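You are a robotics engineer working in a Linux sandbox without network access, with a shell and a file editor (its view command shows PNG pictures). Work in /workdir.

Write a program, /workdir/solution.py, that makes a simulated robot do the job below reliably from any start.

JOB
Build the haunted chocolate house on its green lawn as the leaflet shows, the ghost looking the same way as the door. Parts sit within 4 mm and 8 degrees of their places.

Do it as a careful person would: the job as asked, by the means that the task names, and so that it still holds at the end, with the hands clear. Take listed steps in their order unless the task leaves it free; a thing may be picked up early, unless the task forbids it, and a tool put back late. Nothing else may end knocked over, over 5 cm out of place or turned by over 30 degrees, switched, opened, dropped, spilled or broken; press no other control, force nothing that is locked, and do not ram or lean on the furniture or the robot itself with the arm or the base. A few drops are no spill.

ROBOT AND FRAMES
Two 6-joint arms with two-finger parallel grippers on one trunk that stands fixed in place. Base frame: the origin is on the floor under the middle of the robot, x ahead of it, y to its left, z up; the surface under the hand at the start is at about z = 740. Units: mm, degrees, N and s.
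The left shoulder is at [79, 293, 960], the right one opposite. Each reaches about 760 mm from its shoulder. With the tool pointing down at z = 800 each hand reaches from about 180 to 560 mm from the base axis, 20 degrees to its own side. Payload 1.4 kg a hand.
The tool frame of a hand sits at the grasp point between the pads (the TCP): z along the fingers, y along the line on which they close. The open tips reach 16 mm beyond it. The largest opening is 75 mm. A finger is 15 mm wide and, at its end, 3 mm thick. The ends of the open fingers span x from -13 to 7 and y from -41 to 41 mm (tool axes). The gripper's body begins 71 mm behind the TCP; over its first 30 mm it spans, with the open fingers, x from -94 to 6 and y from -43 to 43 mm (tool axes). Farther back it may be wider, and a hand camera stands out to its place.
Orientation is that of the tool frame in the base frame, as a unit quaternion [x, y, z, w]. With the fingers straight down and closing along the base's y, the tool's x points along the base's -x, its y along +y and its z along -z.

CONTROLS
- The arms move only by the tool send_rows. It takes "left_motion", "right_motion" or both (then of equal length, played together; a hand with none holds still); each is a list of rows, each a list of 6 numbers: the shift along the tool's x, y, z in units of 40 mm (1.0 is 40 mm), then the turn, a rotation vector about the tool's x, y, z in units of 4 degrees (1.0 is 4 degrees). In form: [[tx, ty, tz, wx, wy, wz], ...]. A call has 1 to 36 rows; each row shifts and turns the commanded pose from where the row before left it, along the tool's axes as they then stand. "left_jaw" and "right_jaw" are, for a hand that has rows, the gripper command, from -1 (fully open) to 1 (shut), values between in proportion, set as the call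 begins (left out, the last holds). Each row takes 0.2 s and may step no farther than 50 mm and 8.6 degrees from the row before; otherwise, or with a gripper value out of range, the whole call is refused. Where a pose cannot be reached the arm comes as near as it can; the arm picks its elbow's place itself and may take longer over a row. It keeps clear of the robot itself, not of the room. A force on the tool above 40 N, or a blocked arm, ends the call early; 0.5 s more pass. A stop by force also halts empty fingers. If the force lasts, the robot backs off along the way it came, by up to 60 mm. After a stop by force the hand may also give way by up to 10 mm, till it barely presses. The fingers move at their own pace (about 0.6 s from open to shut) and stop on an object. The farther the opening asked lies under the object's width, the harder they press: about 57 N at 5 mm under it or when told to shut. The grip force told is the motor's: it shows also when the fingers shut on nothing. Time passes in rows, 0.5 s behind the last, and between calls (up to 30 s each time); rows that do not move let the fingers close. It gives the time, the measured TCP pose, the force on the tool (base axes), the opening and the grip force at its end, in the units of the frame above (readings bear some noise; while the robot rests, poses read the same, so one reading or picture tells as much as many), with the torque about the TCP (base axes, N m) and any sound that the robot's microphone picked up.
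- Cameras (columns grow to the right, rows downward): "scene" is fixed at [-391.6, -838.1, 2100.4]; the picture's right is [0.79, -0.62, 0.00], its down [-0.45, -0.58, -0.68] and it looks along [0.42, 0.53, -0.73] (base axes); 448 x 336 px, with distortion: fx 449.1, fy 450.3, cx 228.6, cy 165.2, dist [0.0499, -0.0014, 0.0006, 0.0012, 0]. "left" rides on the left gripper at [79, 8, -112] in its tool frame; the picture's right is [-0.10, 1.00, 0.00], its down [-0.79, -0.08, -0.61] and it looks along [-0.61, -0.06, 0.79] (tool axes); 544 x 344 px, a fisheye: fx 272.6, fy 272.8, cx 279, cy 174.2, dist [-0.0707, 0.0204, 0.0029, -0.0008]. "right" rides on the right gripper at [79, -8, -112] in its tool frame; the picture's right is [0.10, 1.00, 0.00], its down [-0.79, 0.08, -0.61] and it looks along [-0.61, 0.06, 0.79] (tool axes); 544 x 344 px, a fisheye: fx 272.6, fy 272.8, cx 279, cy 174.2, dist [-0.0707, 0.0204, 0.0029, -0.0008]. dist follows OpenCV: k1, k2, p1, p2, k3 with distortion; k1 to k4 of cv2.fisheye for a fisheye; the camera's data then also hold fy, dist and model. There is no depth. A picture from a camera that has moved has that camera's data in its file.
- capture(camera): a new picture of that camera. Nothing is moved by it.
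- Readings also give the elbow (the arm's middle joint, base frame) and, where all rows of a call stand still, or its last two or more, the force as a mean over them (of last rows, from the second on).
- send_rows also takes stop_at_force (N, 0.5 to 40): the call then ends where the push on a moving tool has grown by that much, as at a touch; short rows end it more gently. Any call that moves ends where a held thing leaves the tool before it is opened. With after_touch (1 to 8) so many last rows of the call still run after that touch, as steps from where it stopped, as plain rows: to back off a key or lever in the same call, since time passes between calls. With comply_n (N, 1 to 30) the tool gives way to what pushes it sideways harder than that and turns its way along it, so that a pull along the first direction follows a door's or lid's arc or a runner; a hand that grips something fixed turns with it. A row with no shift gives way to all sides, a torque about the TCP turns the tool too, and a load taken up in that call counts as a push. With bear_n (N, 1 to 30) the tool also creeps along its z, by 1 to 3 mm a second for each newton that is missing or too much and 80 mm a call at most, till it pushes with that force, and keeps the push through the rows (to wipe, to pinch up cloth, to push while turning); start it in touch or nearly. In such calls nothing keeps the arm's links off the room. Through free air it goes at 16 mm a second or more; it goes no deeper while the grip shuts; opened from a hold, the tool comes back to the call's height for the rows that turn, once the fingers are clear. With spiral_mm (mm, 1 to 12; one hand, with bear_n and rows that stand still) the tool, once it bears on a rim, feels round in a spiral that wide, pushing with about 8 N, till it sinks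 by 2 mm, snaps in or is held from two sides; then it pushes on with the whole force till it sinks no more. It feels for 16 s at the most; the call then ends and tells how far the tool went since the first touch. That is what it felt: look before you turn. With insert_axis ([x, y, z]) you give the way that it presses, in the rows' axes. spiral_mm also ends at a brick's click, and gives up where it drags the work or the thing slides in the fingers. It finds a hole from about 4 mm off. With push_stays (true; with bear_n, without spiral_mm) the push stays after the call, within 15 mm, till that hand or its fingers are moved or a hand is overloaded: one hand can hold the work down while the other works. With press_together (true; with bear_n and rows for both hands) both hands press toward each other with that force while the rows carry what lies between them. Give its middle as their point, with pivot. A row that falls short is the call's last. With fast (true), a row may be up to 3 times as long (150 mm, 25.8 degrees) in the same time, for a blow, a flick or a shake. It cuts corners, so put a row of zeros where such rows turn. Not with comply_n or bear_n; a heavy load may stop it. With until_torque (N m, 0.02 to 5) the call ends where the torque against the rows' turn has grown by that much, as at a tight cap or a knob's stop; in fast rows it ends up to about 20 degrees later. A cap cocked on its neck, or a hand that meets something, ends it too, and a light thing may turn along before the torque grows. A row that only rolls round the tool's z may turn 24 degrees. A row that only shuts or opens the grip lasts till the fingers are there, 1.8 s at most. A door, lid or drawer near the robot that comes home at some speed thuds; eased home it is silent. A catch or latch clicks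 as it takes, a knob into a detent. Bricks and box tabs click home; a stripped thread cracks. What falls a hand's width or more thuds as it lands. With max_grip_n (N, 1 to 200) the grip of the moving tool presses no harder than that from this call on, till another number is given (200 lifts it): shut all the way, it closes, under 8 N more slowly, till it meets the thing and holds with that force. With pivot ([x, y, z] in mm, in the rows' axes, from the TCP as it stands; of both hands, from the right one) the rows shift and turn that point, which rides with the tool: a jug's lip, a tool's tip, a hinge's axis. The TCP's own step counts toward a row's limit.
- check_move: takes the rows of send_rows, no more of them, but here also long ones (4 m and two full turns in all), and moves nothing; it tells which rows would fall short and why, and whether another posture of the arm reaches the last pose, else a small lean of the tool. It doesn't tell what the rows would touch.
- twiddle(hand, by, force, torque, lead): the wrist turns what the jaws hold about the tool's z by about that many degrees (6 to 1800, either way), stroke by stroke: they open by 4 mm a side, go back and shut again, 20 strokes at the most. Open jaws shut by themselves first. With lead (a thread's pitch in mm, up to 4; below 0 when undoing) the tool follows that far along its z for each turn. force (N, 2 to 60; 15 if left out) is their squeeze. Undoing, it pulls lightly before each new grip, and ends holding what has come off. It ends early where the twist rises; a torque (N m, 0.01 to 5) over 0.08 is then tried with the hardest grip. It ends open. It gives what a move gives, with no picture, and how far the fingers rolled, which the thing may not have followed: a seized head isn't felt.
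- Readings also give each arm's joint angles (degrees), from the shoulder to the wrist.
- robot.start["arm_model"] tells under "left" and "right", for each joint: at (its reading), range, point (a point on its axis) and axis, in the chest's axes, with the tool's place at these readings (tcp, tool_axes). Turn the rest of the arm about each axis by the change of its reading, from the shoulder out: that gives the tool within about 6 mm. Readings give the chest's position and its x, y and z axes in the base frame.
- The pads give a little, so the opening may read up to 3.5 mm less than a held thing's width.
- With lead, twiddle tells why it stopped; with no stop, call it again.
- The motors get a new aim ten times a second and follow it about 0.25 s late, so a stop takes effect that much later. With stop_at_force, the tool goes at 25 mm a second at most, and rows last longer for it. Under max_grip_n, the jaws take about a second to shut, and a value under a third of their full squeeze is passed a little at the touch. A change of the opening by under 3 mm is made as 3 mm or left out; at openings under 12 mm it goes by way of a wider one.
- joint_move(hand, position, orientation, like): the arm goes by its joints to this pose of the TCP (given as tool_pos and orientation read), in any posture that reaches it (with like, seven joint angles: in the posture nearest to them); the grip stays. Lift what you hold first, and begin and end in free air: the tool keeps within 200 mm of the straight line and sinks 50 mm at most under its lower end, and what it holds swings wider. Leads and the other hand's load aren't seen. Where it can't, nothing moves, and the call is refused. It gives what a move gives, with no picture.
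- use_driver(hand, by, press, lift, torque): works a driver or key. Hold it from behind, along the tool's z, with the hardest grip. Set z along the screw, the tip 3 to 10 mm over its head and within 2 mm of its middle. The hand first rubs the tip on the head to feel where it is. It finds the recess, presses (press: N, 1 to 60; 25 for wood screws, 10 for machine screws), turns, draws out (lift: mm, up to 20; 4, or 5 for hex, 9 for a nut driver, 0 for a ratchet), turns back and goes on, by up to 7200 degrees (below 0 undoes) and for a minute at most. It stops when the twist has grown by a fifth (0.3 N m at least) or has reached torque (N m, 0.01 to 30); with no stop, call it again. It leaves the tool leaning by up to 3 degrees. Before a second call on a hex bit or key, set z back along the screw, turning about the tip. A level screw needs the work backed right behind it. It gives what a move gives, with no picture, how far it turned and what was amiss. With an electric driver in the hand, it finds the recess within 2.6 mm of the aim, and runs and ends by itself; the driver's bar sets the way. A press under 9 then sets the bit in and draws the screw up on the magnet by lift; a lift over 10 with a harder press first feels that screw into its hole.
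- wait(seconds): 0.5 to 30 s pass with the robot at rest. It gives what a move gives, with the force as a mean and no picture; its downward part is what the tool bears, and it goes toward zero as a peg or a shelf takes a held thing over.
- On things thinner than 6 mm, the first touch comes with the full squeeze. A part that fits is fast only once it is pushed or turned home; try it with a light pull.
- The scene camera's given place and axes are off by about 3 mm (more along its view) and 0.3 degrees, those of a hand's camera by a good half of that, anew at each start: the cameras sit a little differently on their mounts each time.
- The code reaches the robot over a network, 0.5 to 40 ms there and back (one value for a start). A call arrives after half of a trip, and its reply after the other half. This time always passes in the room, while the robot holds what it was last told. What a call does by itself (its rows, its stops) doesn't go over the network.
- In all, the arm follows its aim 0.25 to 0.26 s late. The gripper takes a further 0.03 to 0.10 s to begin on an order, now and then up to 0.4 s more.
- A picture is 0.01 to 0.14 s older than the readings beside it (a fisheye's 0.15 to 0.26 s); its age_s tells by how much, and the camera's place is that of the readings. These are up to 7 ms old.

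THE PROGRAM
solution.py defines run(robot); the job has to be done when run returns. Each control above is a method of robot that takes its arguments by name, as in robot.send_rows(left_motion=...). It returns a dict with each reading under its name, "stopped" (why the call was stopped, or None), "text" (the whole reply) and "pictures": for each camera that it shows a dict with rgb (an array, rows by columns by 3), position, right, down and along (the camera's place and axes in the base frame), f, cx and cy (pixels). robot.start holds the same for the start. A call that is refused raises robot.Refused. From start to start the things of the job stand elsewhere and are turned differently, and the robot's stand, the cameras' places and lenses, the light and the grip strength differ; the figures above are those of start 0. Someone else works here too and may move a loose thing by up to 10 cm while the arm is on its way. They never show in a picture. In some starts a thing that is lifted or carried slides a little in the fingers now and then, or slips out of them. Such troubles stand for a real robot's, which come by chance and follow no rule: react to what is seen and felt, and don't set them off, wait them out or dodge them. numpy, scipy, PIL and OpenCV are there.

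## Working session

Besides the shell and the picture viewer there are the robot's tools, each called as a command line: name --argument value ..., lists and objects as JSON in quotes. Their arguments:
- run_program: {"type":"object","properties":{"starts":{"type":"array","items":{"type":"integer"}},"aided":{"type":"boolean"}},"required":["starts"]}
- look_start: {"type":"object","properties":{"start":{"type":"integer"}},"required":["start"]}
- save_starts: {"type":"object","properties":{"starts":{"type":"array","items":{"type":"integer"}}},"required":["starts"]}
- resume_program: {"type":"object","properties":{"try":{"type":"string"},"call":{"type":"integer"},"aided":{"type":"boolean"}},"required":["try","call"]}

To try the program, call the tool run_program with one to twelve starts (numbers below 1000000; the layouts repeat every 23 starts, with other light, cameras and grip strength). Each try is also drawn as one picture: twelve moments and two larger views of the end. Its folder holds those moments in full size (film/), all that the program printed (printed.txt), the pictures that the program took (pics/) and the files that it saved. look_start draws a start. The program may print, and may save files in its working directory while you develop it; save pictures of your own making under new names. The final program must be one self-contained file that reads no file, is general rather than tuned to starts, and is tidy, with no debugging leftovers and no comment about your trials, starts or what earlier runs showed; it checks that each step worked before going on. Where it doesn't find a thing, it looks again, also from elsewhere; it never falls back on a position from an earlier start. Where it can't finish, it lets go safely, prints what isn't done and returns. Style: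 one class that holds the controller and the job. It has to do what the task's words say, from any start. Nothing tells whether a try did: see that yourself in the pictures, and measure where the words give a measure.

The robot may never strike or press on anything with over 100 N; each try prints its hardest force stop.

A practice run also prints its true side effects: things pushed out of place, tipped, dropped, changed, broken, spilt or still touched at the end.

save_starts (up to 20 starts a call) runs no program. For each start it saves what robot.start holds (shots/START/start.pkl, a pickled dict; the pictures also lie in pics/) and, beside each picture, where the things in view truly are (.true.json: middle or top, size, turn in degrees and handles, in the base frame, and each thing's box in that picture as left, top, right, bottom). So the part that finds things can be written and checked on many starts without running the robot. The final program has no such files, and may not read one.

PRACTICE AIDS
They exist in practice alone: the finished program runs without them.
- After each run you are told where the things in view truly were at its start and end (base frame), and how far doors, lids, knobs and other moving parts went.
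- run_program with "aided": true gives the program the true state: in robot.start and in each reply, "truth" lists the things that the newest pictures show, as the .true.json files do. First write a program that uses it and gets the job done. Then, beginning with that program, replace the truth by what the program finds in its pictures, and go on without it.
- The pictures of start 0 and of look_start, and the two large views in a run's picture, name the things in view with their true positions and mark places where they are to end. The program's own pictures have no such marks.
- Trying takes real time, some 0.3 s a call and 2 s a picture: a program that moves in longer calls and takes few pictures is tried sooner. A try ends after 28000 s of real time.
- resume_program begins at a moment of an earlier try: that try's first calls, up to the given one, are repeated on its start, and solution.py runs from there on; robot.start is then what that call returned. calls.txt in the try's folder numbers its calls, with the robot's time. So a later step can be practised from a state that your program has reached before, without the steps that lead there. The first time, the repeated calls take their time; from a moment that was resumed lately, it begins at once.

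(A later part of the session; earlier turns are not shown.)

View /tmp/m.png

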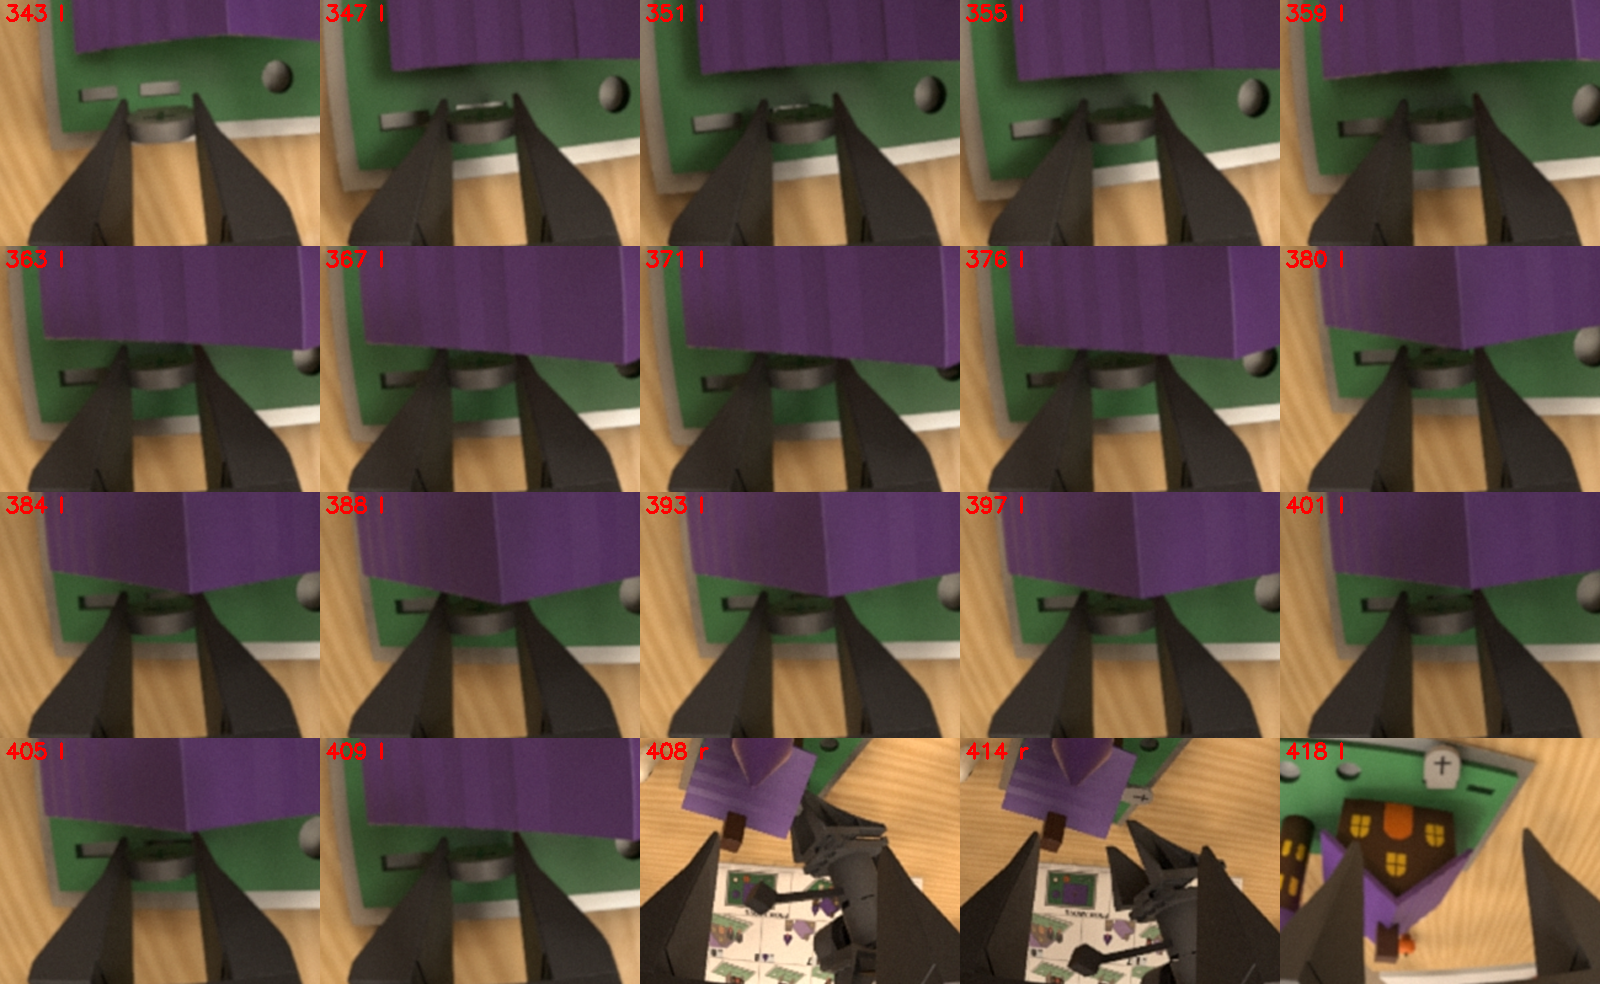

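```bash
cd /workdir; ls -d runs/0[23]*_start* | sed 's/_start.*//' | uniq -c | tr '\n' ' '; cat > tb.py <<'E'
import glob,re,sys
rows=[]
for pre in sys.argv[1:]:
  for f in sorted(glob.glob(f'runs/{pre}*/log.txt')):
    L=open(f).read().splitlines();k=0;yaw=None
    for i,l in enumerate(L):
        if 'TAKE tombstone' in l: take=l.split('TAKE tombstone')[1]
        if 'INSERT tombstone' in l:
            j=next((j for j in range(i+1,len(L)) if re.search('PLACED|Trouble|INSERT|inspected',L[j])),len(L)-1)
            hand=take.split()[0][0];n0=int(l[1:].split()[0])
            looks=[x for x in L[i:j] if 'in hand' in x]
            def sh(h):
                v=[]
                for a,b in zip(L[i:j],L[i+1:j]):
                    if f'look {h} ' in a and 'in hand' in b:
                        m=re.findall(r'tomb:(\d+)/(\d+)',a);v.append('+'.join(x[1] for x in m) or '0')
                return v[:1]
            w=next((x for x in L[i-8:i] if 'watch from' in x),'')
            print(f[5:16],re.sub(r' +',' ',take)[:46].ljust(46),len(looks)//2,sh('l'),sh('r'),w.split('watch from')[-1][:22],'FAIL' if 'Trouble' in L[j] else '')
E
python3 tb.py 037 031 | sed 's/gap [0-9.]*//; s/\[ 0. 0. //' | sort -k7,7 -k5,5n
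```

```text
      1 runs/020      12 runs/021       3 runs/022       1 runs/023      12 runs/024       1 runs/025      12 runs/026      12 runs/027      12 runs/028       1 runs/029      12 runs/030      12 runs/031       1 runs/032       1 runs/033       1 runs/034       1 runs/035       1 runs/036      12 runs/037       1 runs/038       1 runs/039 031_start72  left lean -56 36.] w 30  cost 4 ['74'] ['12']  438 side 0.93 up 0.38 
031_start73  left lean 24 36.] w 30  cost  5 ['39'] ['11']  352 side 0.72 up 0.38 
031_start75  left lean 24 36.] w 30  cost  4 ['25'] ['0']  439 side 0.71 up 0.61 
031_start75  left lean 8 36.] w 30  cost 1 5 ['1'] ['17']  348 side 0.16 up 0.38 
031_start76  left lean 24 36.] w 30  cost  6 ['23'] ['12']  438 side 0.81 up 0.50 
031_start77  left lean 0 36.] w 30  cost 7 13 ['9+26'] ['12+14']  439 side 0.21 up 0.38 
031_start77  left lean 16 36.] w 30  cost  4 ['11'] ['0']  438 side 0.63 up 0.39 
031_start79  left lean 24 36.] w 30  cost  11 ['25+11'] ['14']  438 side 0.73 up 0.61 
031_start79  left lean 8 36.] w 30  cost 1 7 ['8'] ['1+15']  349 side 0.34 up 0.50 
031_start80  left lean -56 36.] w 30  cost 3 ['76+12'] ['12']  439 side 0.92 up 0.38 
031_start81  left lean 0 36.] w 30  cost 7 3 ['6+24'] ['14']  348 side 0.16 up 0.39 
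031_start81  left lean 16 36.] w 30  cost  4 ['12'] ['0']  440 side 0.08 up 0.39 
031_start82  left lean -48 36.] w 30  cost 8 ['67'] ['0']  439 side 0.47 up 0.38 
031_start82  left lean 8 36.] w 30  cost 1 21 ['3+12'] ['0']  438 side 0.66 up 0.38 
031_start83  left lean 16 36.] w 30  cost  7 ['19+12'] ['13']  439 side 0.80 up 0.50 
031_start83  left lean 8 36.] w 30  cost 1 11 ['8'] ['0']  439 side 0.12 up 0.50 
037_start84  left lean 24 36.] w 30  cost  6 ['19+15'] ['14']  441 side 0.86 up 0.39 
037_start85  left lean -56 36.] w 30  cost 3 ['83'] ['13']  440 side 0.92 up 0.38 
037_start86  left lean 16 36.] w 30  cost  3 ['23+10'] ['12']  439 side 0.75 up 0.61 
037_start87  left lean 16 36.] w 30  cost  5 ['40+11'] ['24']  350 side 0.15 up 0.38 
037_start87  left lean 24 36.] w 30  cost  4 ['24'] ['14']  440 side 0.72 up 0.61 
037_start89  left lean 0 36.] w 30  cost 7 9 ['4+23'] ['12+12']  438 side 0.63 up 0.38 
037_start89  left lean 24 36.] w 30  cost  5 ['20'] []  
037_start90  left lean 0 36.] w 30  cost 7 3 ['4+23'] ['13+13']  441 side 0.15 up 0.38 
037_start90  left lean 16 36.] w 30  cost  4 ['43'] ['10']  440 side 0.75 up 0.38 
037_start91  left lean 24 36.] w 30  cost  12 ['41'] ['0']  350 side 0.52 up 0.51 
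037_start92  left lean -56 36.] w 30  cost 3 ['76'] ['0']  439 side 0.92 up 0.38 
037_start93  left lean -56 36.] w 30  cost 3 ['81+23'] ['0']  441 side 0.92 up 0.39 
037_start94  left lean 0 36.] w 30  cost 7 4 ['5+21'] ['13+16']  442 side 0.19 up 0.39 
037_start94  left lean 24 36.] w 30  cost  16 ['24'] ['10']  438 side 0.77 up 0.39 FAIL
037_start94  left lean 24 36.] w 30  cost  7 ['42'] ['10']  440 side 0.77 up 0.39 
037_start95  left lean -56 36.] w 30  cost 3 ['76'] ['13']  441 side 0.92 up 0.38 
037_start96  left lean -8 36.] w 30  cost  3 ['30'] ['14']  443 side 0.28 up 0.71 
037_start96  left lean 24 36.] w 30  cost  6 ['22'] ['13']  352 side 0.73 up 0.39 
031_start72  left lean 16 38.] w 8  cost 8 8 ['23+27'] ['13+13']  441 side 0.56 up 0.61 
031_start78  left lean 24 38.] w 8  cost 8 9 ['36+14'] ['12+13']  438 side 0.57 up 0.71 
037_start86  left lean 32 38.] w 8  cost 9 6 ['22'] ['22+27']  278 side 0.82 up 0.38 
037_start93  left lean 24 38.] w 8  cost 8 4 ['23+15'] ['16+18']  351 side 0.69 up 0.62 
031_start73  left lean -16 47.] w 8  cost  10 ['27+64'] ['5+23']  352 side 0.70 up 0.50 
031_start76  left lean -16 47.] w 8  cost  10 ['26+37'] ['10']  350 side 0.92 up 0.39 FAIL
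031_start76  left lean -16 47.] w 8  cost  15 ['26+36'] ['14']  347 side 0.92 up 0.38 FAIL
031_start76  left lean -16 47.] w 8  cost  18 ['27+35'] ['14']  348 side 0.92 up 0.39 FAIL
031_start76  left lean -16 47.] w 8  cost  18 ['27+35'] ['19']  349 side 0.92 up 0.39 FAIL
031_start76  left lean -16 47.] w 8  cost  28 ['26+36'] ['20']  350 side 0.92 up 0.38 
031_start76  left lean -16 47.] w 8  cost  30 ['26+35'] ['14']  349 side 0.91 up 0.39 FAIL
031_start76  left lean -16 47.] w 8  cost  8 ['26+35'] ['17']  348 side 0.91 up 0.39 FAIL
031_start76  left lean -16 47.] w 8  cost  9 ['27+34'] ['13']  348 side 0.91 up 0.40 FAIL
031_start78  left lean 40 47.] w 8  cost 1 4 ['13'] ['16']  351 side 0.64 up 0.61 
031_start80  left lean 8 47.] w 8  cost 8. 4 ['19'] ['16+24']  349 side 0.60 up 0.50 
037_start84  left lean -16 47.] w 8  cost  15 ['26+37'] ['14']  350 side 0.92 up 0.39 
037_start84  left lean -16 47.] w 8  cost  3 ['26+36'] ['16']  351 side 0.92 up 0.39 FAIL
037_start85  left lean 8 47.] w 8  cost 9. 7 ['19'] ['9+16']  442 side 0.46 up 0.38 
037_start91  left lean -8 47.] w 8  cost 1 4 ['26+19'] ['1+18']  353 side 0.69 up 0.50 
037_start92  left lean 8 47.] w 8  cost 8. 4 ['21+18'] ['9+15']  442 side 0.43 up 0.38 
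037_start95  left lean 8 47.] w 8  cost 8. 8 ['19+18'] ['12+15']  440 side 0.55 up 0.61 
```

```bash
cd /workdir; sed -n '/def __init__/,/def locate/p' src/p2.py; sed -n '/def clues/,/def stands_shown/p' src/p2.py; grep -n "^COLOUR" -B12 -A22 src/p1.py | sed -n 1,75p; sed -n '/^def shades/,/^def find_edges/p' src/p1.py; cat runs/040_start102/pics/$(ls runs/040_start102/pics | grep json | head -5 | tail -1)
```

```text
    def __init__(self, robot):
        self.robot = robot
        self.reply = robot.start
        self.frames = []
        self.covariance = np.zeros((0, 0))
        self.arms = {hand: self.add_arm(hand) for hand in SIDE}
        self.watcher, self.resting, self.edge = None, True, 340.0
        self.things = []
        self.lawn, self.block, self.leaflet, self.tips = map(self.add_thing, (*TRAYS, 'leaflet', 'fingertips'))
        for kind, x, y in RACK:
            self.add_thing(kind, self.block, shift(x, y, 8), spread(0.4, 0.4, 0.1, 0.4, 0.1, 0.3))
        for kind in LOOSE:
            self.add_thing(kind)
        self.parts, self.block_home = [], None
        for kind, spot in STEPS:
            part = next(thing for thing in self.things if thing.kind == kind and thing.spot is None)
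            part.base, part.spot = self.parts[-1] if kind == 'spire' else self.lawn, spot
            self.parts.append(part)
        self.roof, self.tower, self.ghost = (next(part for part in self.parts if part.kind == kind)
                                             for kind in ('roof', 'tower', 'ghost'))

    # ------------------------------------------------------------ what is known: a tree of uncertain frames

    def add_frame(self, parent, pose, covariance, **more):
        size = len(self.covariance)
        frame = Record(parent=parent, pose=pose, span=slice(size, size + 6), arm=None)
        vars(frame).update(more)
        self.covariance = np.pad(self.covariance, (0, 6))
        self.covariance[frame.span, frame.span] = covariance
        self.frames.append(frame)
        return frame

    def add_arm(self, hand):
        """An arm with its errors. At the start they leave the tool's place as it is read."""
        tool = self.read_tool(hand)
        arm = Record(hand=hand, command=tool, joints=arm_joints(hand, tool), offsets=np.zeros(6), held=None, grasp=None,
                     gap=self.reply[hand + '_finger_gap'], table=np.array([5.0, 0.26, -0.45], np.float32), parked=False)
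        arm.mount = between(tool, self.camera_pose(self.reply['pictures'][hand]))
        arm.mount[:3, 3] = CAMERA_PLACE * [1, SIDE[hand], 1]
        arm.base = self.add_frame(None, np.eye(4), spread(3.5, 3.5, 3, 0.3, 0.7, 0.3))
        arm.chain = self.add_frame(arm.base, np.eye(4), spread(0.6, 1, 0.6, 3.2, 1.8, 1.8), arm=arm)
        arm.flange = self.add_frame(arm.chain, shift(1, 0, -3), spread(2.5, 2.5, 3.5, 0.4, 0.4, 0.4))
        arm.tool = self.add_frame(arm.flange, np.eye(4), spread(*DRIFT))
        arm.camera = self.add_frame(arm.tool, arm.mount, spread(1.4, 1.4, 1.8, 0.17, 0.17, 0.17))
        pose, rates = self.relative(None, arm.chain)
        change, first = np.eye(len(self.covariance)), arm.base.span.start
        change[first:first + 3, first + 3:] = -pose[:3, :3] @ rates[:3, first + 3:]
        self.covariance = change @ self.covariance @ change.T
        return arm

    def add_thing(self, kind, parent=None, pose=None, covariance=0.0):
        thing = self.add_frame(
            parent, pose, covariance, kind=kind, number=len(self.things), shape=MODELS[kind], grasps=list_grasps(kind),
            base=None, spot=None,  # where a part belongs
            support=0.0, shown=0, missed=False,  # the share met of the points shown in the last picture
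            origin=None, dropped=None, doubt=1.0,  # where a hand took it from, lost it, and how unsure its hold is
            attempts=0, misses=0, halts=0, rightings=0,  # how often its step, a grasp, an approach, its hole was tried
            face=np.zeros(len(FACINGS)))
        self.things.append(thing)
        return thing

    def read_tool(self, hand):
        pose = shift(*self.reply[hand + '_tool_pos'])
        pose[:3, :3] = Rotation.from_quat(self.reply[hand + '_orientation']).as_matrix()
        return pose

    @staticmethod
    def camera_pose(picture):
        pose = shift(*picture['position'])
        pose[:3, :3] = Rotation.from_matrix(np.array([picture[k] for k in ('right', 'down', 'along')]).T).as_matrix()
        return pose

    def locate(self, frame):
    def clues(self, view):
        """For every third pixel of a view: the odds of each colour, and the depth and colour of what is known there."""
        self.follow(view.arm, view.joints)
        pixels = np.stack(np.meshgrid(np.arange(1, view.rgb.shape[1], 3), np.arange(1, view.rgb.shape[0], 3)), -1)
        depth, colour, _ = (values.reshape(pixels.shape[:2])
                            for values in self.cast(view, to_rays(view.lens, pixels.reshape(-1, 2))))
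        camera = np.linalg.inv(self.place(view.arm.camera)).astype(np.float32)
        odds = np.array([cv2.blur(odds, (3, 3)) for odds in view.odds])
        odds[COLOUR['green']] = cv2.dilate(odds[[COLOUR['green'], COLOUR['moss']]].sum(0), np.ones((5, 5)))
        return Record(camera=camera, lens=view.lens, depth=depth, colour=colour, framed=self.framed(view, pixels),
                      odds=odds[:, 1::3, 1::3])

    def stands_shown(self, thing, views):
126-    """
127-    upper, fore, hand = np.moveaxis(np.radians(np.cumsum(joints[..., 1:4], -1)), -1, 0)
128-    out = UPPER_ARM * np.sin(upper) + FOREARM[0] * np.sin(fore) - FOREARM[1] * np.cos(fore)
129-    up = UPPER_ARM * np.cos(upper) + FOREARM[0] * np.cos(fore) + FOREARM[1] * np.sin(fore)
130-    return np.min([np.minimum(joints - LOWER, UPPER - joints).min(-1), STRETCH - np.hypot(out, up),
131-                   74 + 0.21 * joints[..., 2] - joints[..., 3], (out + WRIST * np.sin(hand) - 20) / 4], 0)
132-
133-
134-# ---------------------------------------------------------------- pictures
135-
136-# A shade is a brightness, red over green and blue over green, as logarithms less the table's.
137-# Each colour runs from its shade in the dark to its shade in the light, with a spread about that line.
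138:COLOURS = {
139-    'table': ((-0.70, 0.04, -0.03), (0.08, -0.01, 0.01), (0.12, 0.025, 0.04)),
140-    'wood': ((-1.05, 0.14, -0.15), (-0.15, 0.05, 0.04), (0.15, 0.03, 0.06)),
141-    'green': ((-1.25, -0.70, -0.20), (-0.40, -0.60, 0.02), (0.17, 0.075, 0.06)),
142-    'moss': ((-1.90, -0.65, -0.25), (-1.20, -0.72, -0.20), (0.25, 0.14, 0.14)),
143-    'hole': ((-1.65, -0.62, -0.16), (-0.55, -0.16, 0.27), (0.42, 0.10, 0.09)),
144-    'grey': ((-1.40, 0.05, -0.04), (-0.10, -0.21, 0.33), (0.36, 0.045, 0.055)),
145-    'brown': ((-1.90, 0.30, -0.25), (-0.70, 0.06, 0.20), (0.22, 0.07, 0.13)),
146-    'yellow': ((-1.60, 0.18, -1.00), (-0.55, 0.06, -1.05), (0.20, 0.06, 0.24)),
147-    'orange': ((-1.30, 0.56, -1.05), (-0.18, 0.36, -0.22), (0.18, 0.05, 0.15)),
148-    'purple': ((-0.92, 0.23, 0.88), (-0.22, 0.02, 0.70), (0.20, 0.06, 0.16)),
149-    'cream': ((-0.55, -0.01, 0.03), (0.32, -0.14, 0.23), (0.14, 0.025, 0.035)),
150-    'paper': ((-0.15, -0.15, 0.27), (0.35, -0.17, 0.30), (0.12, 0.025, 0.035)),
151-    'black': ((-1.70, -0.08, 0.18), (-0.85, -0.16, 0.31), (0.20, 0.045, 0.08)),
152-}
153:COLOUR = {name: index for index, name in enumerate(COLOURS)}
154-DARK, LIGHT, BLUR = np.array(list(COLOURS.values()), np.float32).transpose(1, 0, 2)
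155:COLOUR_VOLUME = BLUR.prod(1) * (1 + length((LIGHT - DARK) / BLUR) / 2.5)
156-TO_SHADES = np.array([[1 / 3, 1, 0], [1 / 3, -1, -1], [1 / 3, 0, 1]], np.float32)
157-# What the lawn's green light, or the hand's shadow, may add to a shade.
158-TINTS = np.array([(0, 0, 0), (0, -0.22, -0.03), (0, -0.44, -0.06), (-0.55, 0, 0)], np.float32)
159-CONTRAST = np.array([0.25, 0.07, 0.10], np.float32)
160-
161-
162-def shades(rgb):
163-    return np.log(rgb + 6.0) @ TO_SHADES
164-
165-
166-def likeness(shade, colour):
167-    """From 1 for a colour's own shades down to 0 far from them."""
168-    offset, run = (shade - DARK[colour]) / BLUR[colour], (LIGHT[colour] - DARK[colour]) / BLUR[colour]
169-    share = (np.einsum('...k,...k', offset, run) / (run * run).sum(-1)).clip(0, 1)
170-    offset = offset - share[..., None] * run
171-    return 1 / (1 + np.einsum('...k,...k', offset, offset) / 12)
172-
173-
174-def bend(lens, angle):
175-    k, square = lens['dist'], angle * angle
176-    return 1 + square * (k[0] + square * (k[1] + square * (k[2] + square * k[3])))
177-
def shades(rgb):
    return np.log(rgb + 6.0) @ TO_SHADES


def likeness(shade, colour):
    """From 1 for a colour's own shades down to 0 far from them."""
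    offset, run = (shade - DARK[colour]) / BLUR[colour], (LIGHT[colour] - DARK[colour]) / BLUR[colour]
    share = (np.einsum('...k,...k', offset, run) / (run * run).sum(-1)).clip(0, 1)
    offset = offset - share[..., None] * run
    return 1 / (1 + np.einsum('...k,...k', offset, offset) / 12)


def bend(lens, angle):
    k, square = lens['dist'], angle * angle
    return 1 + square * (k[0] + square * (k[1] + square * (k[2] + square * k[3])))


def to_pixels(lens, points):
    radius = np.hypot(points[..., 0], points[..., 1]) + 1e-9
    angle = np.minimum(np.arctan2(radius, points[..., 2]), 1.6)
    scale = (angle * bend(lens, angle) / radius)[..., None]
    return points[..., :2] * scale * (lens['f'], lens['fy']) + (lens['cx'], lens['cy'])


def to_rays(lens, pixels):
    flat = (pixels - (lens['cx'], lens['cy'])) / (lens['f'], lens['fy'])
    angle = radius = length(flat)
    for _ in range(4):
        angle = radius / bend(lens, angle)
    return np.concatenate([unit(flat) * np.sin(angle)[..., None], np.cos(angle)[..., None]], -1)


def sample(image, pixels):
    """An image's values at a table of pixels."""
    return np.concatenate([cv2.remap(image, rows, None, cv2.INTER_LINEAR, borderMode=cv2.BORDER_REPLICATE)
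                           for rows in np.array_split(pixels.astype(np.float32), len(pixels) // 30000 + 1)])


# ---------------------------------------------------------------- models of the things

def box(xs, ys, zs):
    return np.array(list(itertools.product(xs, ys, zs)), float)


def plate(outline, front=-4.0, back=4.0, x=0.0):
    """An upright plate from the right half of its outline (x, z)."""
    return np.array([(x + side * u, y, z) for u, z in outline for side in (-1, 1) for y in (front, back)], float)


def lathe(profile, x=0.0, y=0.0, sides=20):
    """A round body from its profile (radius, z)."""
    angles = np.arange(sides) * 2 * np.pi / sides
    grow = 1 + (np.pi / sides) ** 2 / 3
    return np.array([(x + r * grow * np.cos(a), y + r * grow * np.sin(a), z) for r, z in profile for a in angles])


def arc(radius, z, angles=(0, 22.5, 45, 67.5, 90), height=None):
    return [(radius * np.cos(a), z + (height or radius) * np.sin(a)) for a in np.radians(angles)]


def model(*bodies, marks=()):
    """Joins convex bodies and flat marks on them, each given as (corners, colour)."""
    planes, firsts, edges, faces, owners = [], [], [], [], []
    pieces = list(bodies) + list(marks)
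    for index, (corners, _) in enumerate(pieces):
        hull = ConvexHull(corners)
        own, face = np.unique(np.round(hull.equations, 5), axis=0, return_inverse=True)
        face = face.ravel() + len(planes)
        firsts.append(len(planes))
        planes.extend(own)
        for i, k in itertools.product(range(len(face)), range(3)):
            if face[i] < face[hull.neighbors[i, k]]:
                edges.append(corners[np.delete(hull.simplices[i], k)])
                faces.append((face[i], face[hull.neighbors[i, k]]))
                owners.append(index)
    corners = np.vstack([corners for corners, _ in bodies])
    middle = (corners.min(0) + corners.max(0)) / 2
    planes, edges, faces = np.array(planes), np.array(edges), np.array(faces)
    across = length(np.abs(edges[:, 1] - edges[:, 0]) - [0, 8, 0]) < 0.01
    centred = np.c_[planes[:, :3], planes @ np.r_[middle, 1]].astype(np.float32)
    return Record(walls=np.split(centred, firsts[1:])[:len(bodies)], half=(corners.max(0) - middle).astype(np.float32),
                  planes=planes, firsts=firsts, edges=edges, faces=faces, owners=np.array(owners),
                  sharp=across & (planes[faces, :3].prod(1).sum(1) < 0.85), thin=np.ptp(corners, axis=0).argmin(),
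                  colours=np.array([COLOUR[colour] for _, colour in pieces]), bodies=len(bodies), pieces=pieces,
                  corners=corners, middle=middle, radius=length(corners - middle).max())


def slot(x, y, size_x, size_y, top):
    return box((x - size_x / 2, x + size_x / 2), (y - size_y / 2, y + size_y / 2), (top - 0.1, top + 0.02)), 'hole'


def socket(x, y, radius):
    return lathe([(radius, 15.9), (radius, 16.02)], x, y), 'hole'


def window(x, sill, top):
    return plate([(9.2, sill)] + arc(9.2, top - 9), -4.9, 4.9, x), 'yellow'


def gripper_bodies(gap, grow=0.0):
    """The gripper's body and its fingers in the tool frame, the two tips last, grown on their outer sides."""
    sections = ((-68, -95, 10, 24), (-49, -95, 9, 19), (-38, -62, 9, 14), (-15, -36, 8, 6), (16 + grow, -8, 7, 3))
    bodies = [box((-95, 6 + 4 * grow), (-43 - grow, 43 + grow), (-106, -70 + 3 * grow))]
    for pair, side in itertools.product(zip(sections, sections[1:]), (-1, 1)):
        bodies.append(np.vstack([box((back, front + grow), side * (gap / 2 + np.array([0, thick + grow])), [z])
                                 for z, back, front, thick in pair]))
    return bodies


def dark(bodies):
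    return model(*[(body, 'black') for body in bodies])


@functools.lru_cache(maxsize=None)
def gripper(gap):
    return dark(gripper_bodies(gap, 2.0))


def tab(half_width, colour='brown'):
    return plate([(half_width, 0), (half_width, 10)]), colour


def peg(radius, colour, height=10.0):
    return lathe([(radius, 0), (radius, height)]), colour


def roof_slope(side):
    outline = [(0, 58.7), (0, 65.5), (68, 3.7), (64.6, 0)]
    return np.array([(side * x, y, z) for x, z in outline for y in (-56, 56)], float), 'purple'


def at_tower_windows(points):
    return np.abs(points[:, 2:] - (51, 91)).min(1) < 10


GABLE = (plate([(55, 9.5), (55, 68), (0, 118)]), 'brown'), tab(40)
MODELS = {
    'lawn': model(
        (box((-140, 140), (-100, 100), (0, 6)), 'grey'), (box((-125, 125), (-85, 85), (6, 15.98)), 'moss'),
        marks=[(box((-125, 125), (-85, 85), (15.9, 16)), 'green'),
               slot(-25, 63, 81, 9, 16), slot(-25, -19, 81, 9, 16), slot(-76, 22, 9, 53, 16), slot(26, 22, 9, 53, 16),
               slot(-96, -60, 27, 9, 16), slot(-54, -60, 27, 9, 16),
               socket(88, -48, 14.5), socket(28, -56, 11.5), socket(80, 32, 20.5)]),
    'block': model((box((-65, 65), (-115, 115), (0, 18)), 'wood')),
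    'leaflet': model((np.vstack([plate([(210, 0)], -96.5, -94), plate([(210, 265)], 94, 96.5)]), 'paper')),
    'side wall': model((plate([(36, 9.5), (36, 64)]), 'brown'), tab(26),
                       marks=[window(-16, 25, 52), window(16, 25, 52)]),
    'moon gable': model(*GABLE, marks=[(plate(arc(20, 64, range(-90, 91, 18)), -4.6, 4.6), 'cream')]),
    'door gable': model(*GABLE, marks=[window(-35.5, 31, 56), window(35.5, 31, 56), window(0, 69, 92),
                                       (plate([(14.8, 10.6)] + arc(14.8, 40.8), -5.5, 5.5), 'orange')]),
    'tombstone': model((plate([(15, 9.5)] + arc(15, 29)), 'grey'), tab(13, 'grey')),
    'roof': model(roof_slope(-1), roof_slope(1), (box((-9.6, 9.6), (-9.6, 9.6), (59, 91.8)), 'brown')),
    'tower': model((lathe([(19.9, 0), (19.9, 118)]), 'brown')),
    'spire': model((lathe([(22.8, 9), (22.8, 19), (1.6, 64.5)]), 'purple'), peg(13.5, 'purple', 9)),
    'ghost': model((lathe([(16.8, 9.5), (15, 20)]), 'cream'),
                   (lathe([(15, 20)] + arc(13.6, 43, height=15)), 'cream'), peg(14, 'cream')),
    'pumpkin': model((lathe([(12.5, 10), (17.4, 14), (19.6, 20), (19.6, 26), (16.6, 33.8), (9.5, 38.5)]), 'orange'),
                     peg(10.8, 'orange'), (lathe([(2.9, 38), (2.7, 45.6)], sides=8), 'green')),
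    'fingertips': dark([tip - [0.7, 0, 1.5] for tip in gripper_bodies(OPEN)[-2:]]),
}


@functools.lru_cache(maxsize=None)
def surface(kind, count=200):
    """Points spread over a thing's surface, densely on the pumpkin's stem, with their outward normals and colours."""
    shape, hulls = MODELS[kind], [ConvexHull(corners) for corners, _ in MODELS[kind].pieces[:MODELS[kind].bodies]]
    triangles = np.vstack([hull.points[hull.simplices] for hull in hulls])
    colours = np.repeat(shape.colours[:shape.bodies], [len(hull.simplices) for hull in hulls])
    areas = length(np.cross(triangles[:, 1] - triangles[:, 0], triangles[:, 2] - triangles[:, 0]))
    areas = np.cumsum(areas * np.where(colours == COLOUR['green'], 8, 1))
    chosen = np.searchsorted(areas, (np.arange(count) + 0.5) / count * areas[-1])
    points = (np.random.default_rng(0).dirichlet((1, 1, 1), count)[..., None] * triangles[chosen]).sum(1)
    normals = np.vstack([hull.equations[:, :3] for hull in hulls])[chosen]
    heights = (points + 0.3 * normals) @ shape.planes[:, :3].T + shape.planes[:, 3]
    covers = np.maximum.reduceat(heights, shape.firsts, 1) < 0
    colours = np.where(covers.any(1), shape.colours[covers.argmax(1)], colours[chosen])
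    colours[(kind == 'tower') & at_tower_windows(points)] = COLOUR['yellow']
    bare = ~covers[:, :shape.bodies].any(1)
    return points[bare].astype(np.float32), normals[bare].astype(np.float32), colours[bare]


def first_hits(shape, pose, rays):
    """How far rays from the origin run till they meet a model at a pose, and the piece that they meet."""
    depth, piece = np.full(len(rays), np.inf), np.zeros(len(rays), int)
    middle = apply(pose, shape.middle)[0]
    near = np.flatnonzero(length(middle - np.maximum(rays @ middle, 0)[:, None] * rays) < shape.radius + 1)
    if len(near):
        normals = shape.planes[:, :3] @ pose[:3, :3].T
        rate = rays[near] @ normals.T + 1e-12
        reach = (normals @ pose[:3, 3] - shape.planes[:, 3]) / rate
        enter = np.maximum.reduceat(np.where(rate < 0, reach, 0.0), shape.firsts, axis=1)
        leave = np.minimum.reduceat(np.where(rate > 0, reach, np.inf), shape.firsts, axis=1)
        enter[enter >= leave] = np.inf
        depth[near], piece[near] = enter.min(1), enter.argmin(1)
    return depth, piece


def contour(shape, pose, lens, spacing=4.0):
    """Points on the outlines of a model's pieces and on a plate's corners, with their pixels and outward normals."""
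    eye = np.linalg.inv(pose)[:, 3]
    sight = unit(eye[:3] - shape.edges.mean(1))
    slant = (shape.planes[shape.faces, :3] * sight[:, None]).sum(-1)
    crease = shape.sharp & (slant > 0.08).all(1)
    glancing = ((np.abs(shape.planes[shape.faces, Y]) > 0.999) & (slant > 0.01) & (slant < 0.14)).any(1)
    glancing |= (shape.owners >= shape.bodies) & (np.abs(sight[:, shape.thin]) < 0.25)
    shown = np.flatnonzero(((slant.prod(1) < 0) | crease) & ~glancing)
    ends = to_pixels(lens, apply(pose, shape.edges[shown]))
    counts = np.minimum(length(ends[:, 1] - ends[:, 0]) / spacing * np.where(shape.sharp[shown], 2, 1), 60)
    counts = np.diff(np.floor(np.r_[0.5, 0.5 + np.cumsum(counts)])).astype(int)
    edge = np.repeat(shown, counts)
    share = (np.arange(len(edge)) - np.repeat(np.cumsum(counts) - counts, counts) + 0.5) / np.repeat(counts, counts)
    share = np.where(shape.sharp[edge], 0.12 + 0.76 * share, share)
    along = shape.edges[edge, 1] - shape.edges[edge, 0]
    points = shape.edges[edge, 0] + share[:, None] * along
    outward = unit(shape.planes[shape.faces[edge], :3].sum(1))
    pixels, ahead, outside = to_pixels(lens, apply(pose, np.stack([points, points + 0.05 * unit(along),
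                                                                   points + 0.05 * outward])))
    normals = unit(ahead - pixels)[:, ::-1] * [1, -1]
    normals *= np.where(((outside - pixels) * normals).sum(1) < 0, -1, 1)[:, None]
    return points, pixels, normals, shape.owners[edge], crease[edge]


def pixel_rates(lens, pose, points):
    """How the points' pixels move with a small step of their frame: points by 2 by 6."""
    moved = np.stack([pose @ as_pose(step) for step in 0.02 * np.eye(6)])
    return (to_pixels(lens, apply(moved, points)) - to_pixels(lens, apply(pose, points))).transpose(1, 2, 0) / 0.02


def find_edges(view, pixels, normals, inner, outer, reach):
{"position": [204.8, -376.7, 1060.1], "right": [-0.3506, 0.9366, -0.007], "down": [0.7396, 0.2814, 0.6115], "along": [0.5746, 0.2092, -0.7912], "f": 272.6, "cx": 279.0, "cy": 174.2, "fy": 272.8, "dist": [-0.0707, 0.0204, 0.0029, -0.0008], "model": "fisheye", "age_s": 0.18}
```

```bash
cd /workdir; cat > syn.py <<'E'
# views from a clean run's pictures (readings made up from the camera's place)
from lk import *
def shots(run):
    caps=[int(l.split()[0]) for l in open(f'runs/{run}/calls.txt') if 'capture' in l];files=pics(run)
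    def get(f):
        d=json.load(open(f[:-4]+'.json'));d['rgb']=np.array(Image.open(f).convert('RGB'));return f.split('_')[-1][:-4],d
    return {**{n:f for n,f in zip(caps,files[-len(caps):])}},get,files[:len(files)-len(caps)]
def reply_of(tools):
    r={}
    for h,t in tools.items(): r.update({h+'_tool_pos':t[:3,3],h+'_orientation':Rotation.from_matrix(t[:3,:3]).as_quat(),h+'_finger_gap':75.0})
    return r
class Syn:
    Refused=ValueError
    def __init__(s,run):
        s.files,s.get,first=shots(run);base=pickle.load(open('shots/19/start.pkl','rb'));b=Builder(Record(start=base))
        s.mount={h:between(b.read_tool(h),b.camera_pose(base['pictures'][h])) for h in SIDE}
        p=dict(s.get(f) for f in first)
        s.start=dict(reply_of({h:b.camera_pose(p[h])@np.linalg.inv(s.mount[h]) for h in SIDE}),pictures=p)
    def capture(s,camera): return {'pictures':{camera:s.pic}}
    def look(s,b,n):
        h,s.pic=s.get(s.files[n]);tools={k:arm_frames(k,PARKED)[-1] for k in SIDE};tools[h]=b.camera_pose(s.pic)@np.linalg.inv(s.mount[h])
        b.take_readings(reply_of(tools));b.resting=True;return b.look(b.arms[h])
def house(run,lawn,block,placed,loose={}):
    r=Syn(run);b=Builder(r)
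    for h in SIDE: b.calibrate(b.make_view(b.arms[h],r.start['pictures'][h]))
    b.reset(b.lawn,None,shift(*lawn[:2],TABLE)@turn(Z,lawn[2]),spread(2,2,.3,.1,.1,.6));b.reset(b.block,None,shift(*block[:2],TABLE)@turn(Z,block[2]),spread(2,2,.3,.1,.1,.6))
    for k in placed: p=b.parts[k];b.reset(p,p.base,b.seats(p)[0],spread(.5,.5,.5,.5,.5,.5))
    for k,(x,y) in loose.items(): b.suppose(b.parts[k],shift(x,y,TABLE),2)
    return r,b
E
cat > a.py <<'E'
from syn import *
r,b=house('040_start102',(371,12,160),(346,340,-64),range(8),{9:(342,-373),10:(398,-160)})
b.edge=190;part=b.parts[7];vs={}
for n in (418,421,424,427,430,433,436,439,442,445,449):
    vs[n]=r.look(b,n);print(n,b.lawn.support,b.lawn.shown,part.support,part.shown)
part.parent=part.pose=None
ims=[]
for n in (418,424,430,433,436,439,442,445):
    v=vs[n];v.fits=[];b.follow(v.arm,v.joints);c=to_pixels(v.lens,apply(np.linalg.inv(b.place(v.arm.camera)),np.array([[448,70,760.]])))[0].astype(int)
    def crop(im): return cv2.resize(np.pad(im,((60,60),(60,60),(0,0)))[c[1]:c[1]+120,c[0]:c[0]+120].astype(np.uint8),(200,200),interpolation=cv2.INTER_NEAREST)
    o=v.odds;ims.append(np.vstack([crop(v.rgb[...,::-1]),crop(255*np.dstack([o[COLOUR['hole']],o[COLOUR['grey']],o[COLOUR['black']]])),crop(255*np.dstack([o[COLOUR['paper']],o[COLOUR['cream']],o[COLOUR['table']]]))]))
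cv2.imwrite('/tmp/m.png',np.hstack(ims))
for ns in ((430,433,436),(418,421,424),(439,442,445)):
    cl=[b.clues(vs[n]) for n in ns]
    print([(round(float(s),2),apply(p,part.shape.middle)[0].round()) for s,p in b.lies_shown(part,cl)[:4]])
    print(np.round([b.colour_match(part,cl,np.array([shift(448,70,760)@turn(Z,a)@turn(X,90)@shift(z=-22)]))[0] for a in (-7,173)],2))
E
export OMP_NUM_THREADS=1 OPENBLAS_NUM_THREADS=1; python3 a.py
```

```text
418 0.7658730158730159 252 0.4 20
421 0.8349514563106796 103 0.23529411764705882 17
424 0.7105263157894737 228 0.041666666666666664 24
427 0.8349514563106796 103 0.35294117647058826 17
430 0.831858407079646 113 0.18181818181818182 22
433 0.8789237668161435 223 0.0 11
436 0.7509727626459144 257 0.0 24
439 0.7279693486590039 261 0.2631578947368421 19
442 0.8611111111111112 180 0.625 8
445 0.8930041152263375 243 0.3684210526315789 19
449 0.9841269841269841 63 0.0 0
[(0.2, array([354.,  73., 748.])), (0.19, array([374.,  72., 748.])), (0.18, array([373.,  67., 748.])), (0.17, array([358.,  67., 748.]))]
[-0.3 -0.3]
[(0.4, array([206.,  12., 856.])), (0.39, array([203.,   9., 852.])), (0.38, array([200.,  10., 853.])), (0.38, array([199.,   3., 851.]))]
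[-0.3 -0.3]
[(2.75, array([429., 164., 844.])), (2.4, array([432., 153., 844.])), (1.89, array([432., 156., 846.])), (1.88, array([439., 151., 839.]))]
[-0.3 -0.2]
```

View /tmp/m.png

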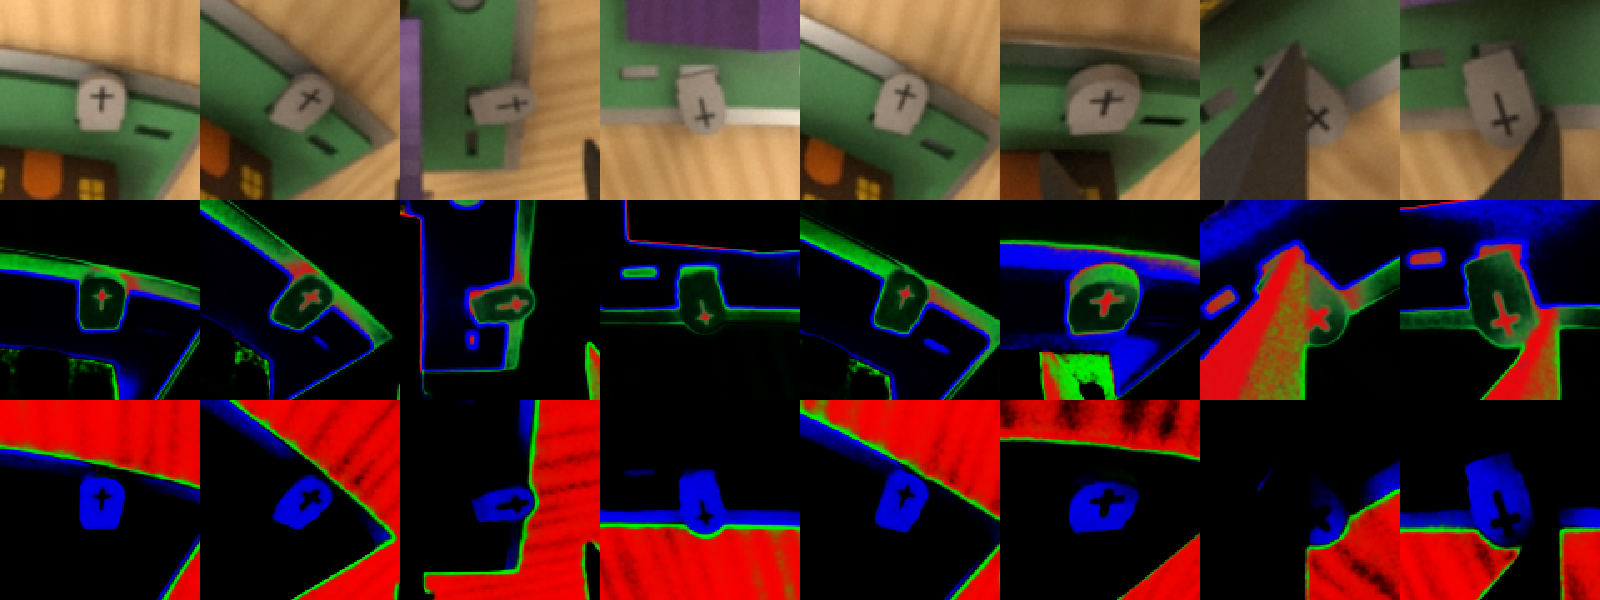

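```bash
cd /workdir; cat > a.py <<'E'
from ed import F
F('p2').sub("""        return Record(camera=camera, lens=view.lens, depth=depth""","""        stone = odds[[COLOUR['grey'], COLOUR['paper']]].sum(0)  # in full light a tombstone is as pale as paper
        odds[COLOUR['grey']] = cv2.morphologyEx(stone, cv2.MORPH_CLOSE, np.ones((5, 5)))
        colour[np.isin(colour, [COLOUR[name] for name in ('hole', 'paper', 'black')])] = COLOUR['grey']
        return Record(camera=camera, lens=view.lens, depth=depth""")
E
python3 a.py; cat > a.py <<'E'
from syn import *
import time
r,b=house('040_start102',(371,12,160),(346,340,-64),range(8),{9:(342,-373),10:(398,-160)})
b.edge=190;part=b.parts[7];vs={}
for n in (418,421,424,427,430,433,436,439,442,445,449):
    vs[n]=r.look(b,n)
part.parent=part.pose=None;mem=b.remember()
for ns in ((430,433,436),(418,421,424),(439,442,445),(433,436,439),(436,439,442)):
    b.restore(mem)
    cl=[b.clues(vs[n]) for n in ns]
    print([(round(float(s),2),apply(p,part.shape.middle)[0].round()) for s,p in b.lies_shown(part,cl)[:3]])
    ok=b.seek_fallen(part,[vs[n] for n in ns]);print('   ',ok,ok and (apply(part.pose,part.shape.middle)[0].round(1),part.pose[:3,2].round(2),part.pose[:3,1].round(2)))
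run='038_start87'
Dev.say=lambda *a:None
for ns in ((558,561,564),(680,683,686),(546,549,552),(567,570,573)):
    vs=[]
    for n in ns:
        b,arm=load(run,n);b.resting=True;vs.append(Builder.look(b,arm))
    for v in vs: v.arm=b.arms[v.arm.hand]
    part=b.parts[7];part.parent=part.pose=None
    print([(round(float(s),2),apply(p,part.shape.middle)[0].round()) for s,p in Builder.lies_shown(b,part,[b.clues(v) for v in vs])[:3]])
    ok=Builder.seek_fallen(b,part,vs);print('   ',ok,ok and (apply(part.pose,part.shape.middle)[0].round(1),part.pose[:3,2].round(2),part.pose[:3,1].round(2)))
E
export OMP_NUM_THREADS=1 OPENBLAS_NUM_THREADS=1; python3 a.py 2>&1 | sed 's/array//g'; ls *.py *.sh | tr '\n' ' '
```

```text
[(0.85, ([647.,  62., 805.])), (0.84, ([647.,  64., 808.])), (0.84, ([651.,  62., 801.]))]
    False False
[(0.94, ([634.,  89., 813.])), (0.94, ([627., 101., 833.])), (0.94, ([640.,  86., 817.]))]
    False False
[(1.24, ([590.,  58., 819.])), (1.23, ([594.,  53., 817.])), (1.18, ([591.,  55., 819.]))]
    False False
[(1.02, ([448.,  72., 764.])), (1.01, ([450.,  71., 761.])), (0.97, ([445.,  61., 769.]))]
    True (([448.3,  71. , 761.1]), ([ 0.1,  1. , -0. ]), ([0., 0., 1.]))
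[(0.77, ([635.,  65., 807.])), (0.76, ([636.,  65., 806.])), (0.76, ([633.,  65., 807.]))]
    False False
[(0.14, ([237., 150., 768.])), (0.14, ([233., 152., 759.])), (0.14, ([237., 147., 770.]))]
    False False
[(0.15, ([237., 148., 767.])), (0.15, ([237., 149., 770.])), (0.15, ([235., 148., 765.]))]
    False False
[(0.31, ([230., 209., 759.])), (0.31, ([230., 211., 758.])), (0.3, ([227., 207., 754.]))]
    True (([229. , 212. , 754.7]), ([ 0.3, -0.7,  0.6]), ([-0. ,  0.7,  0.8]))
[(1.91, ([248., 276., 797.])), (1.77, ([242., 267., 789.])), (1.69, ([238., 270., 792.]))]
    False False
a.py asp.py asp2.py base.py build.sh cal1.py cal2.py cal3.py cam.py cam2.py carve.py chk.py col.py col2.py colplot.py cr.py cv.py dl.sh door.py dp.py dz.py dz2.py e1.py e2.py e3.py e4.py e5.py ed.py eg.py ev.sh evo.py face.py fake.py fb.py fb.sh fc.py fr.py fs.py geofit.py geofit2.py gf1.py gf2.py gf3.py ih.py ii.py in2.py inn.py ins.py is.py kin.py lg.sh lk.py mk.sh mo.py montage.py mp.py mv.py mvd.py pt.py pt2.py pt3.py pt4.py pt5.py pt6.py pt7.py ptall.sh pts.sh reach.py res.sh rp.py rpa.sh rpc.py rs.py rt.py sb.py slip.py solution.py st.py st1.py sup.py sv.py sv2.py syn.py t1.py t10.py t11.py t12.py t2.py t3.py t4.py t5.py t6.py t7.py t8.py t9.py tb.py top.py tr.py truth.py tt.py tw.py vt.py wb.py why.py x1.py x2.py x3.py x4.py xdrop.py zo.py 
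```

```bash
cd /workdir; grep -n "^FAR\|FAR =\|, FAR =" src/p1.py; sed -n '/def cast/,/def framed/p' src/p2.py; sed -n '/def stands_shown/,/def yaws/p' src/p2.py; head -20 fb.py; cat fb.sh
```

```text
459:FAR, NO_LOAD = 70.0, np.zeros((0, 3))
    def cast(self, view, rays):
        """The depth, the colour and the number of the thing that each ray meets first (-1: none, or the robot)."""
        camera = self.place(view.arm.camera)
        depth = np.min([first_hits(shape, pose, rays)[0] for shape, pose in view.screens], 0)
        colour, owner = np.where(np.isinf(depth), -1, COLOUR['black']), np.full(len(rays), -1)
        for number, thing in enumerate(self.things):
            if self.known(thing):
                reach, piece = first_hits(thing.shape, between(camera, self.place(thing)), rays)
                nearer = reach < depth
                depth[nearer], colour[nearer], owner[nearer] = reach[nearer], thing.shape.colours[piece[nearer]], number
        return depth, colour, owner

    @staticmethod
    def framed(view, pixels):
    def stands_shown(self, thing, views):
        """Spots on the table where an upright thing's colours show in these views, the best first, and their spacing.

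        Each spot comes as the thing's poses there, turned about the middle of its colours.
        """
        thing.pose = np.eye(4)
        members = [(member.shape, self.place(member)) for member in self.family(thing)]
        thing.pose, dull = None, ('wood', 'grey', 'cream') if thing is self.block and len(members) > 3 else ('wood',)
        inner = np.vstack([apply(pose, (corners + corners.mean(0)) / 2) for shape, pose in members
                           for corners, colour in shape.pieces[:shape.bodies] if colour not in dull])
        inner = inner[np.linspace(0, len(inner) - 1, 16).astype(int)]
        outer = np.vstack([apply(pose, shape.corners) for shape, pose in members])
        outer = outer[(outer @ AROUND.T).argmax(0)]
        outer = outer * [1, 1, 0] + [0, 0, inner[:, 2].mean()] + AROUND * (8 + 0.2 * (outer * AROUND).sum(1))[:, None]
        colours = sorted({colour for shape, _ in members for colour in shape.colours} - {COLOUR[name] for name in dull})
        clues = [self.clues(view) for view in views]
        for clue in clues:
            bare = clue.framed & (clue.colour < 0)
            clue.image = np.dstack([clue.odds[colours].sum(0) * bare, bare])
        stride = np.ptp(outer[:, :2], axis=0).min() * (0.22 if thing.kind in ROUND else 0.12)
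        grid, found, best = table_grid(LEAFLET_AREA if thing is self.leaflet else WORK_AREA, stride), [], []
        centred = shift(y=-inner[:, 1].mean() * (thing is self.block))
        for yaw in self.yaws(thing, 30):
            points = (grid[:, None] + apply(turn(Z, yaw) @ centred, np.vstack([inner, outer]))).astype(np.float32)
            total = sum(sample(clue.image, (to_pixels(clue.lens, apply(clue.camera, points)) - 1) / 3)
                        for clue in clues)
            within, without = total[:, :len(inner)].sum(1), total[:, len(inner):].sum(1)
            score = within[:, 0] / (within[:, 1] + 0.3 * len(inner)) - without[:, 0] / (without[:, 1] + 1)
            found += [(score[k], grid[k], yaw) for k in np.argsort(-score)[:40]]
        for score, spot, yaw in sorted(found, key=lambda entry: -entry[0]):
            if score > 0.08 and all(length(spot - other) > 3 * stride for other, _ in best):
                best.append((spot, yaw))
        yaws = self.yaws(thing, 15)
        return [shift(*spot) @ turn(Z, np.roll(yaws, -np.searchsorted(yaws, yaw))) @ centred
                for spot, yaw in best[:5]], stride

    def yaws(self, thing, step):
# batch replay of seek_fallen calls: python3 fb.py PREFIX [kind4] [part i n]
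from lk import *
import re
pre=sys.argv[1];only=sys.argv[2] if len(sys.argv)>2 else '-';part=[int(v) for v in sys.argv[3:5]] or [0,1]
cases=[]
for d in sorted(glob.glob(f'runs/{pre}*')):
    looks=[];seen=[];run=d[5:]
    for l in open(d+'/log.txt'):
        m=re.match(r'\[(\d+) [\d.]+\]\s+look',l)
        if m: looks.append(int(m[1]))
        m=re.match(r'\[(\d+) [\d.]+\] seek fallen ([a-z ]+) [-\d]',l)
        if m and (only=='-' or m[2][:4] in only):
            T=eval(l[l.rindex('s [')+2:]); T=[t for t in T if t[0][2]>700]
            key=[tuple(np.round(np.array(t[0])/15)) for t in T]
            if T and (key not in seen or os.environ.get('ALL')): seen.append(key);cases.append((run,m[2],looks[-3:],T))
Dev.say=lambda *a:None
for run,kind,ns,T in cases[part[0]::part[1]]:
    b,arm=load(run,ns[-1]);views=[];th=[t for t in b.things if t.kind==kind and (t.pose is None or t.missed or kind in LOOSE)][0]
    th.parent=th.pose=None
    for n in ns:
#!/bin/bash
export OMP_NUM_THREADS=1 OPENBLAS_NUM_THREADS=1
python3 fb.py $1 ${2:--} 0 2 > /tmp/fb0.txt 2>&1 & python3 fb.py $1 ${2:--} 1 2 > /tmp/fb1.txt 2>&1; wait; cat /tmp/fb0.txt /tmp/fb1.txt | sort -k2,2 | sed -E 's/ +/ /g'
```

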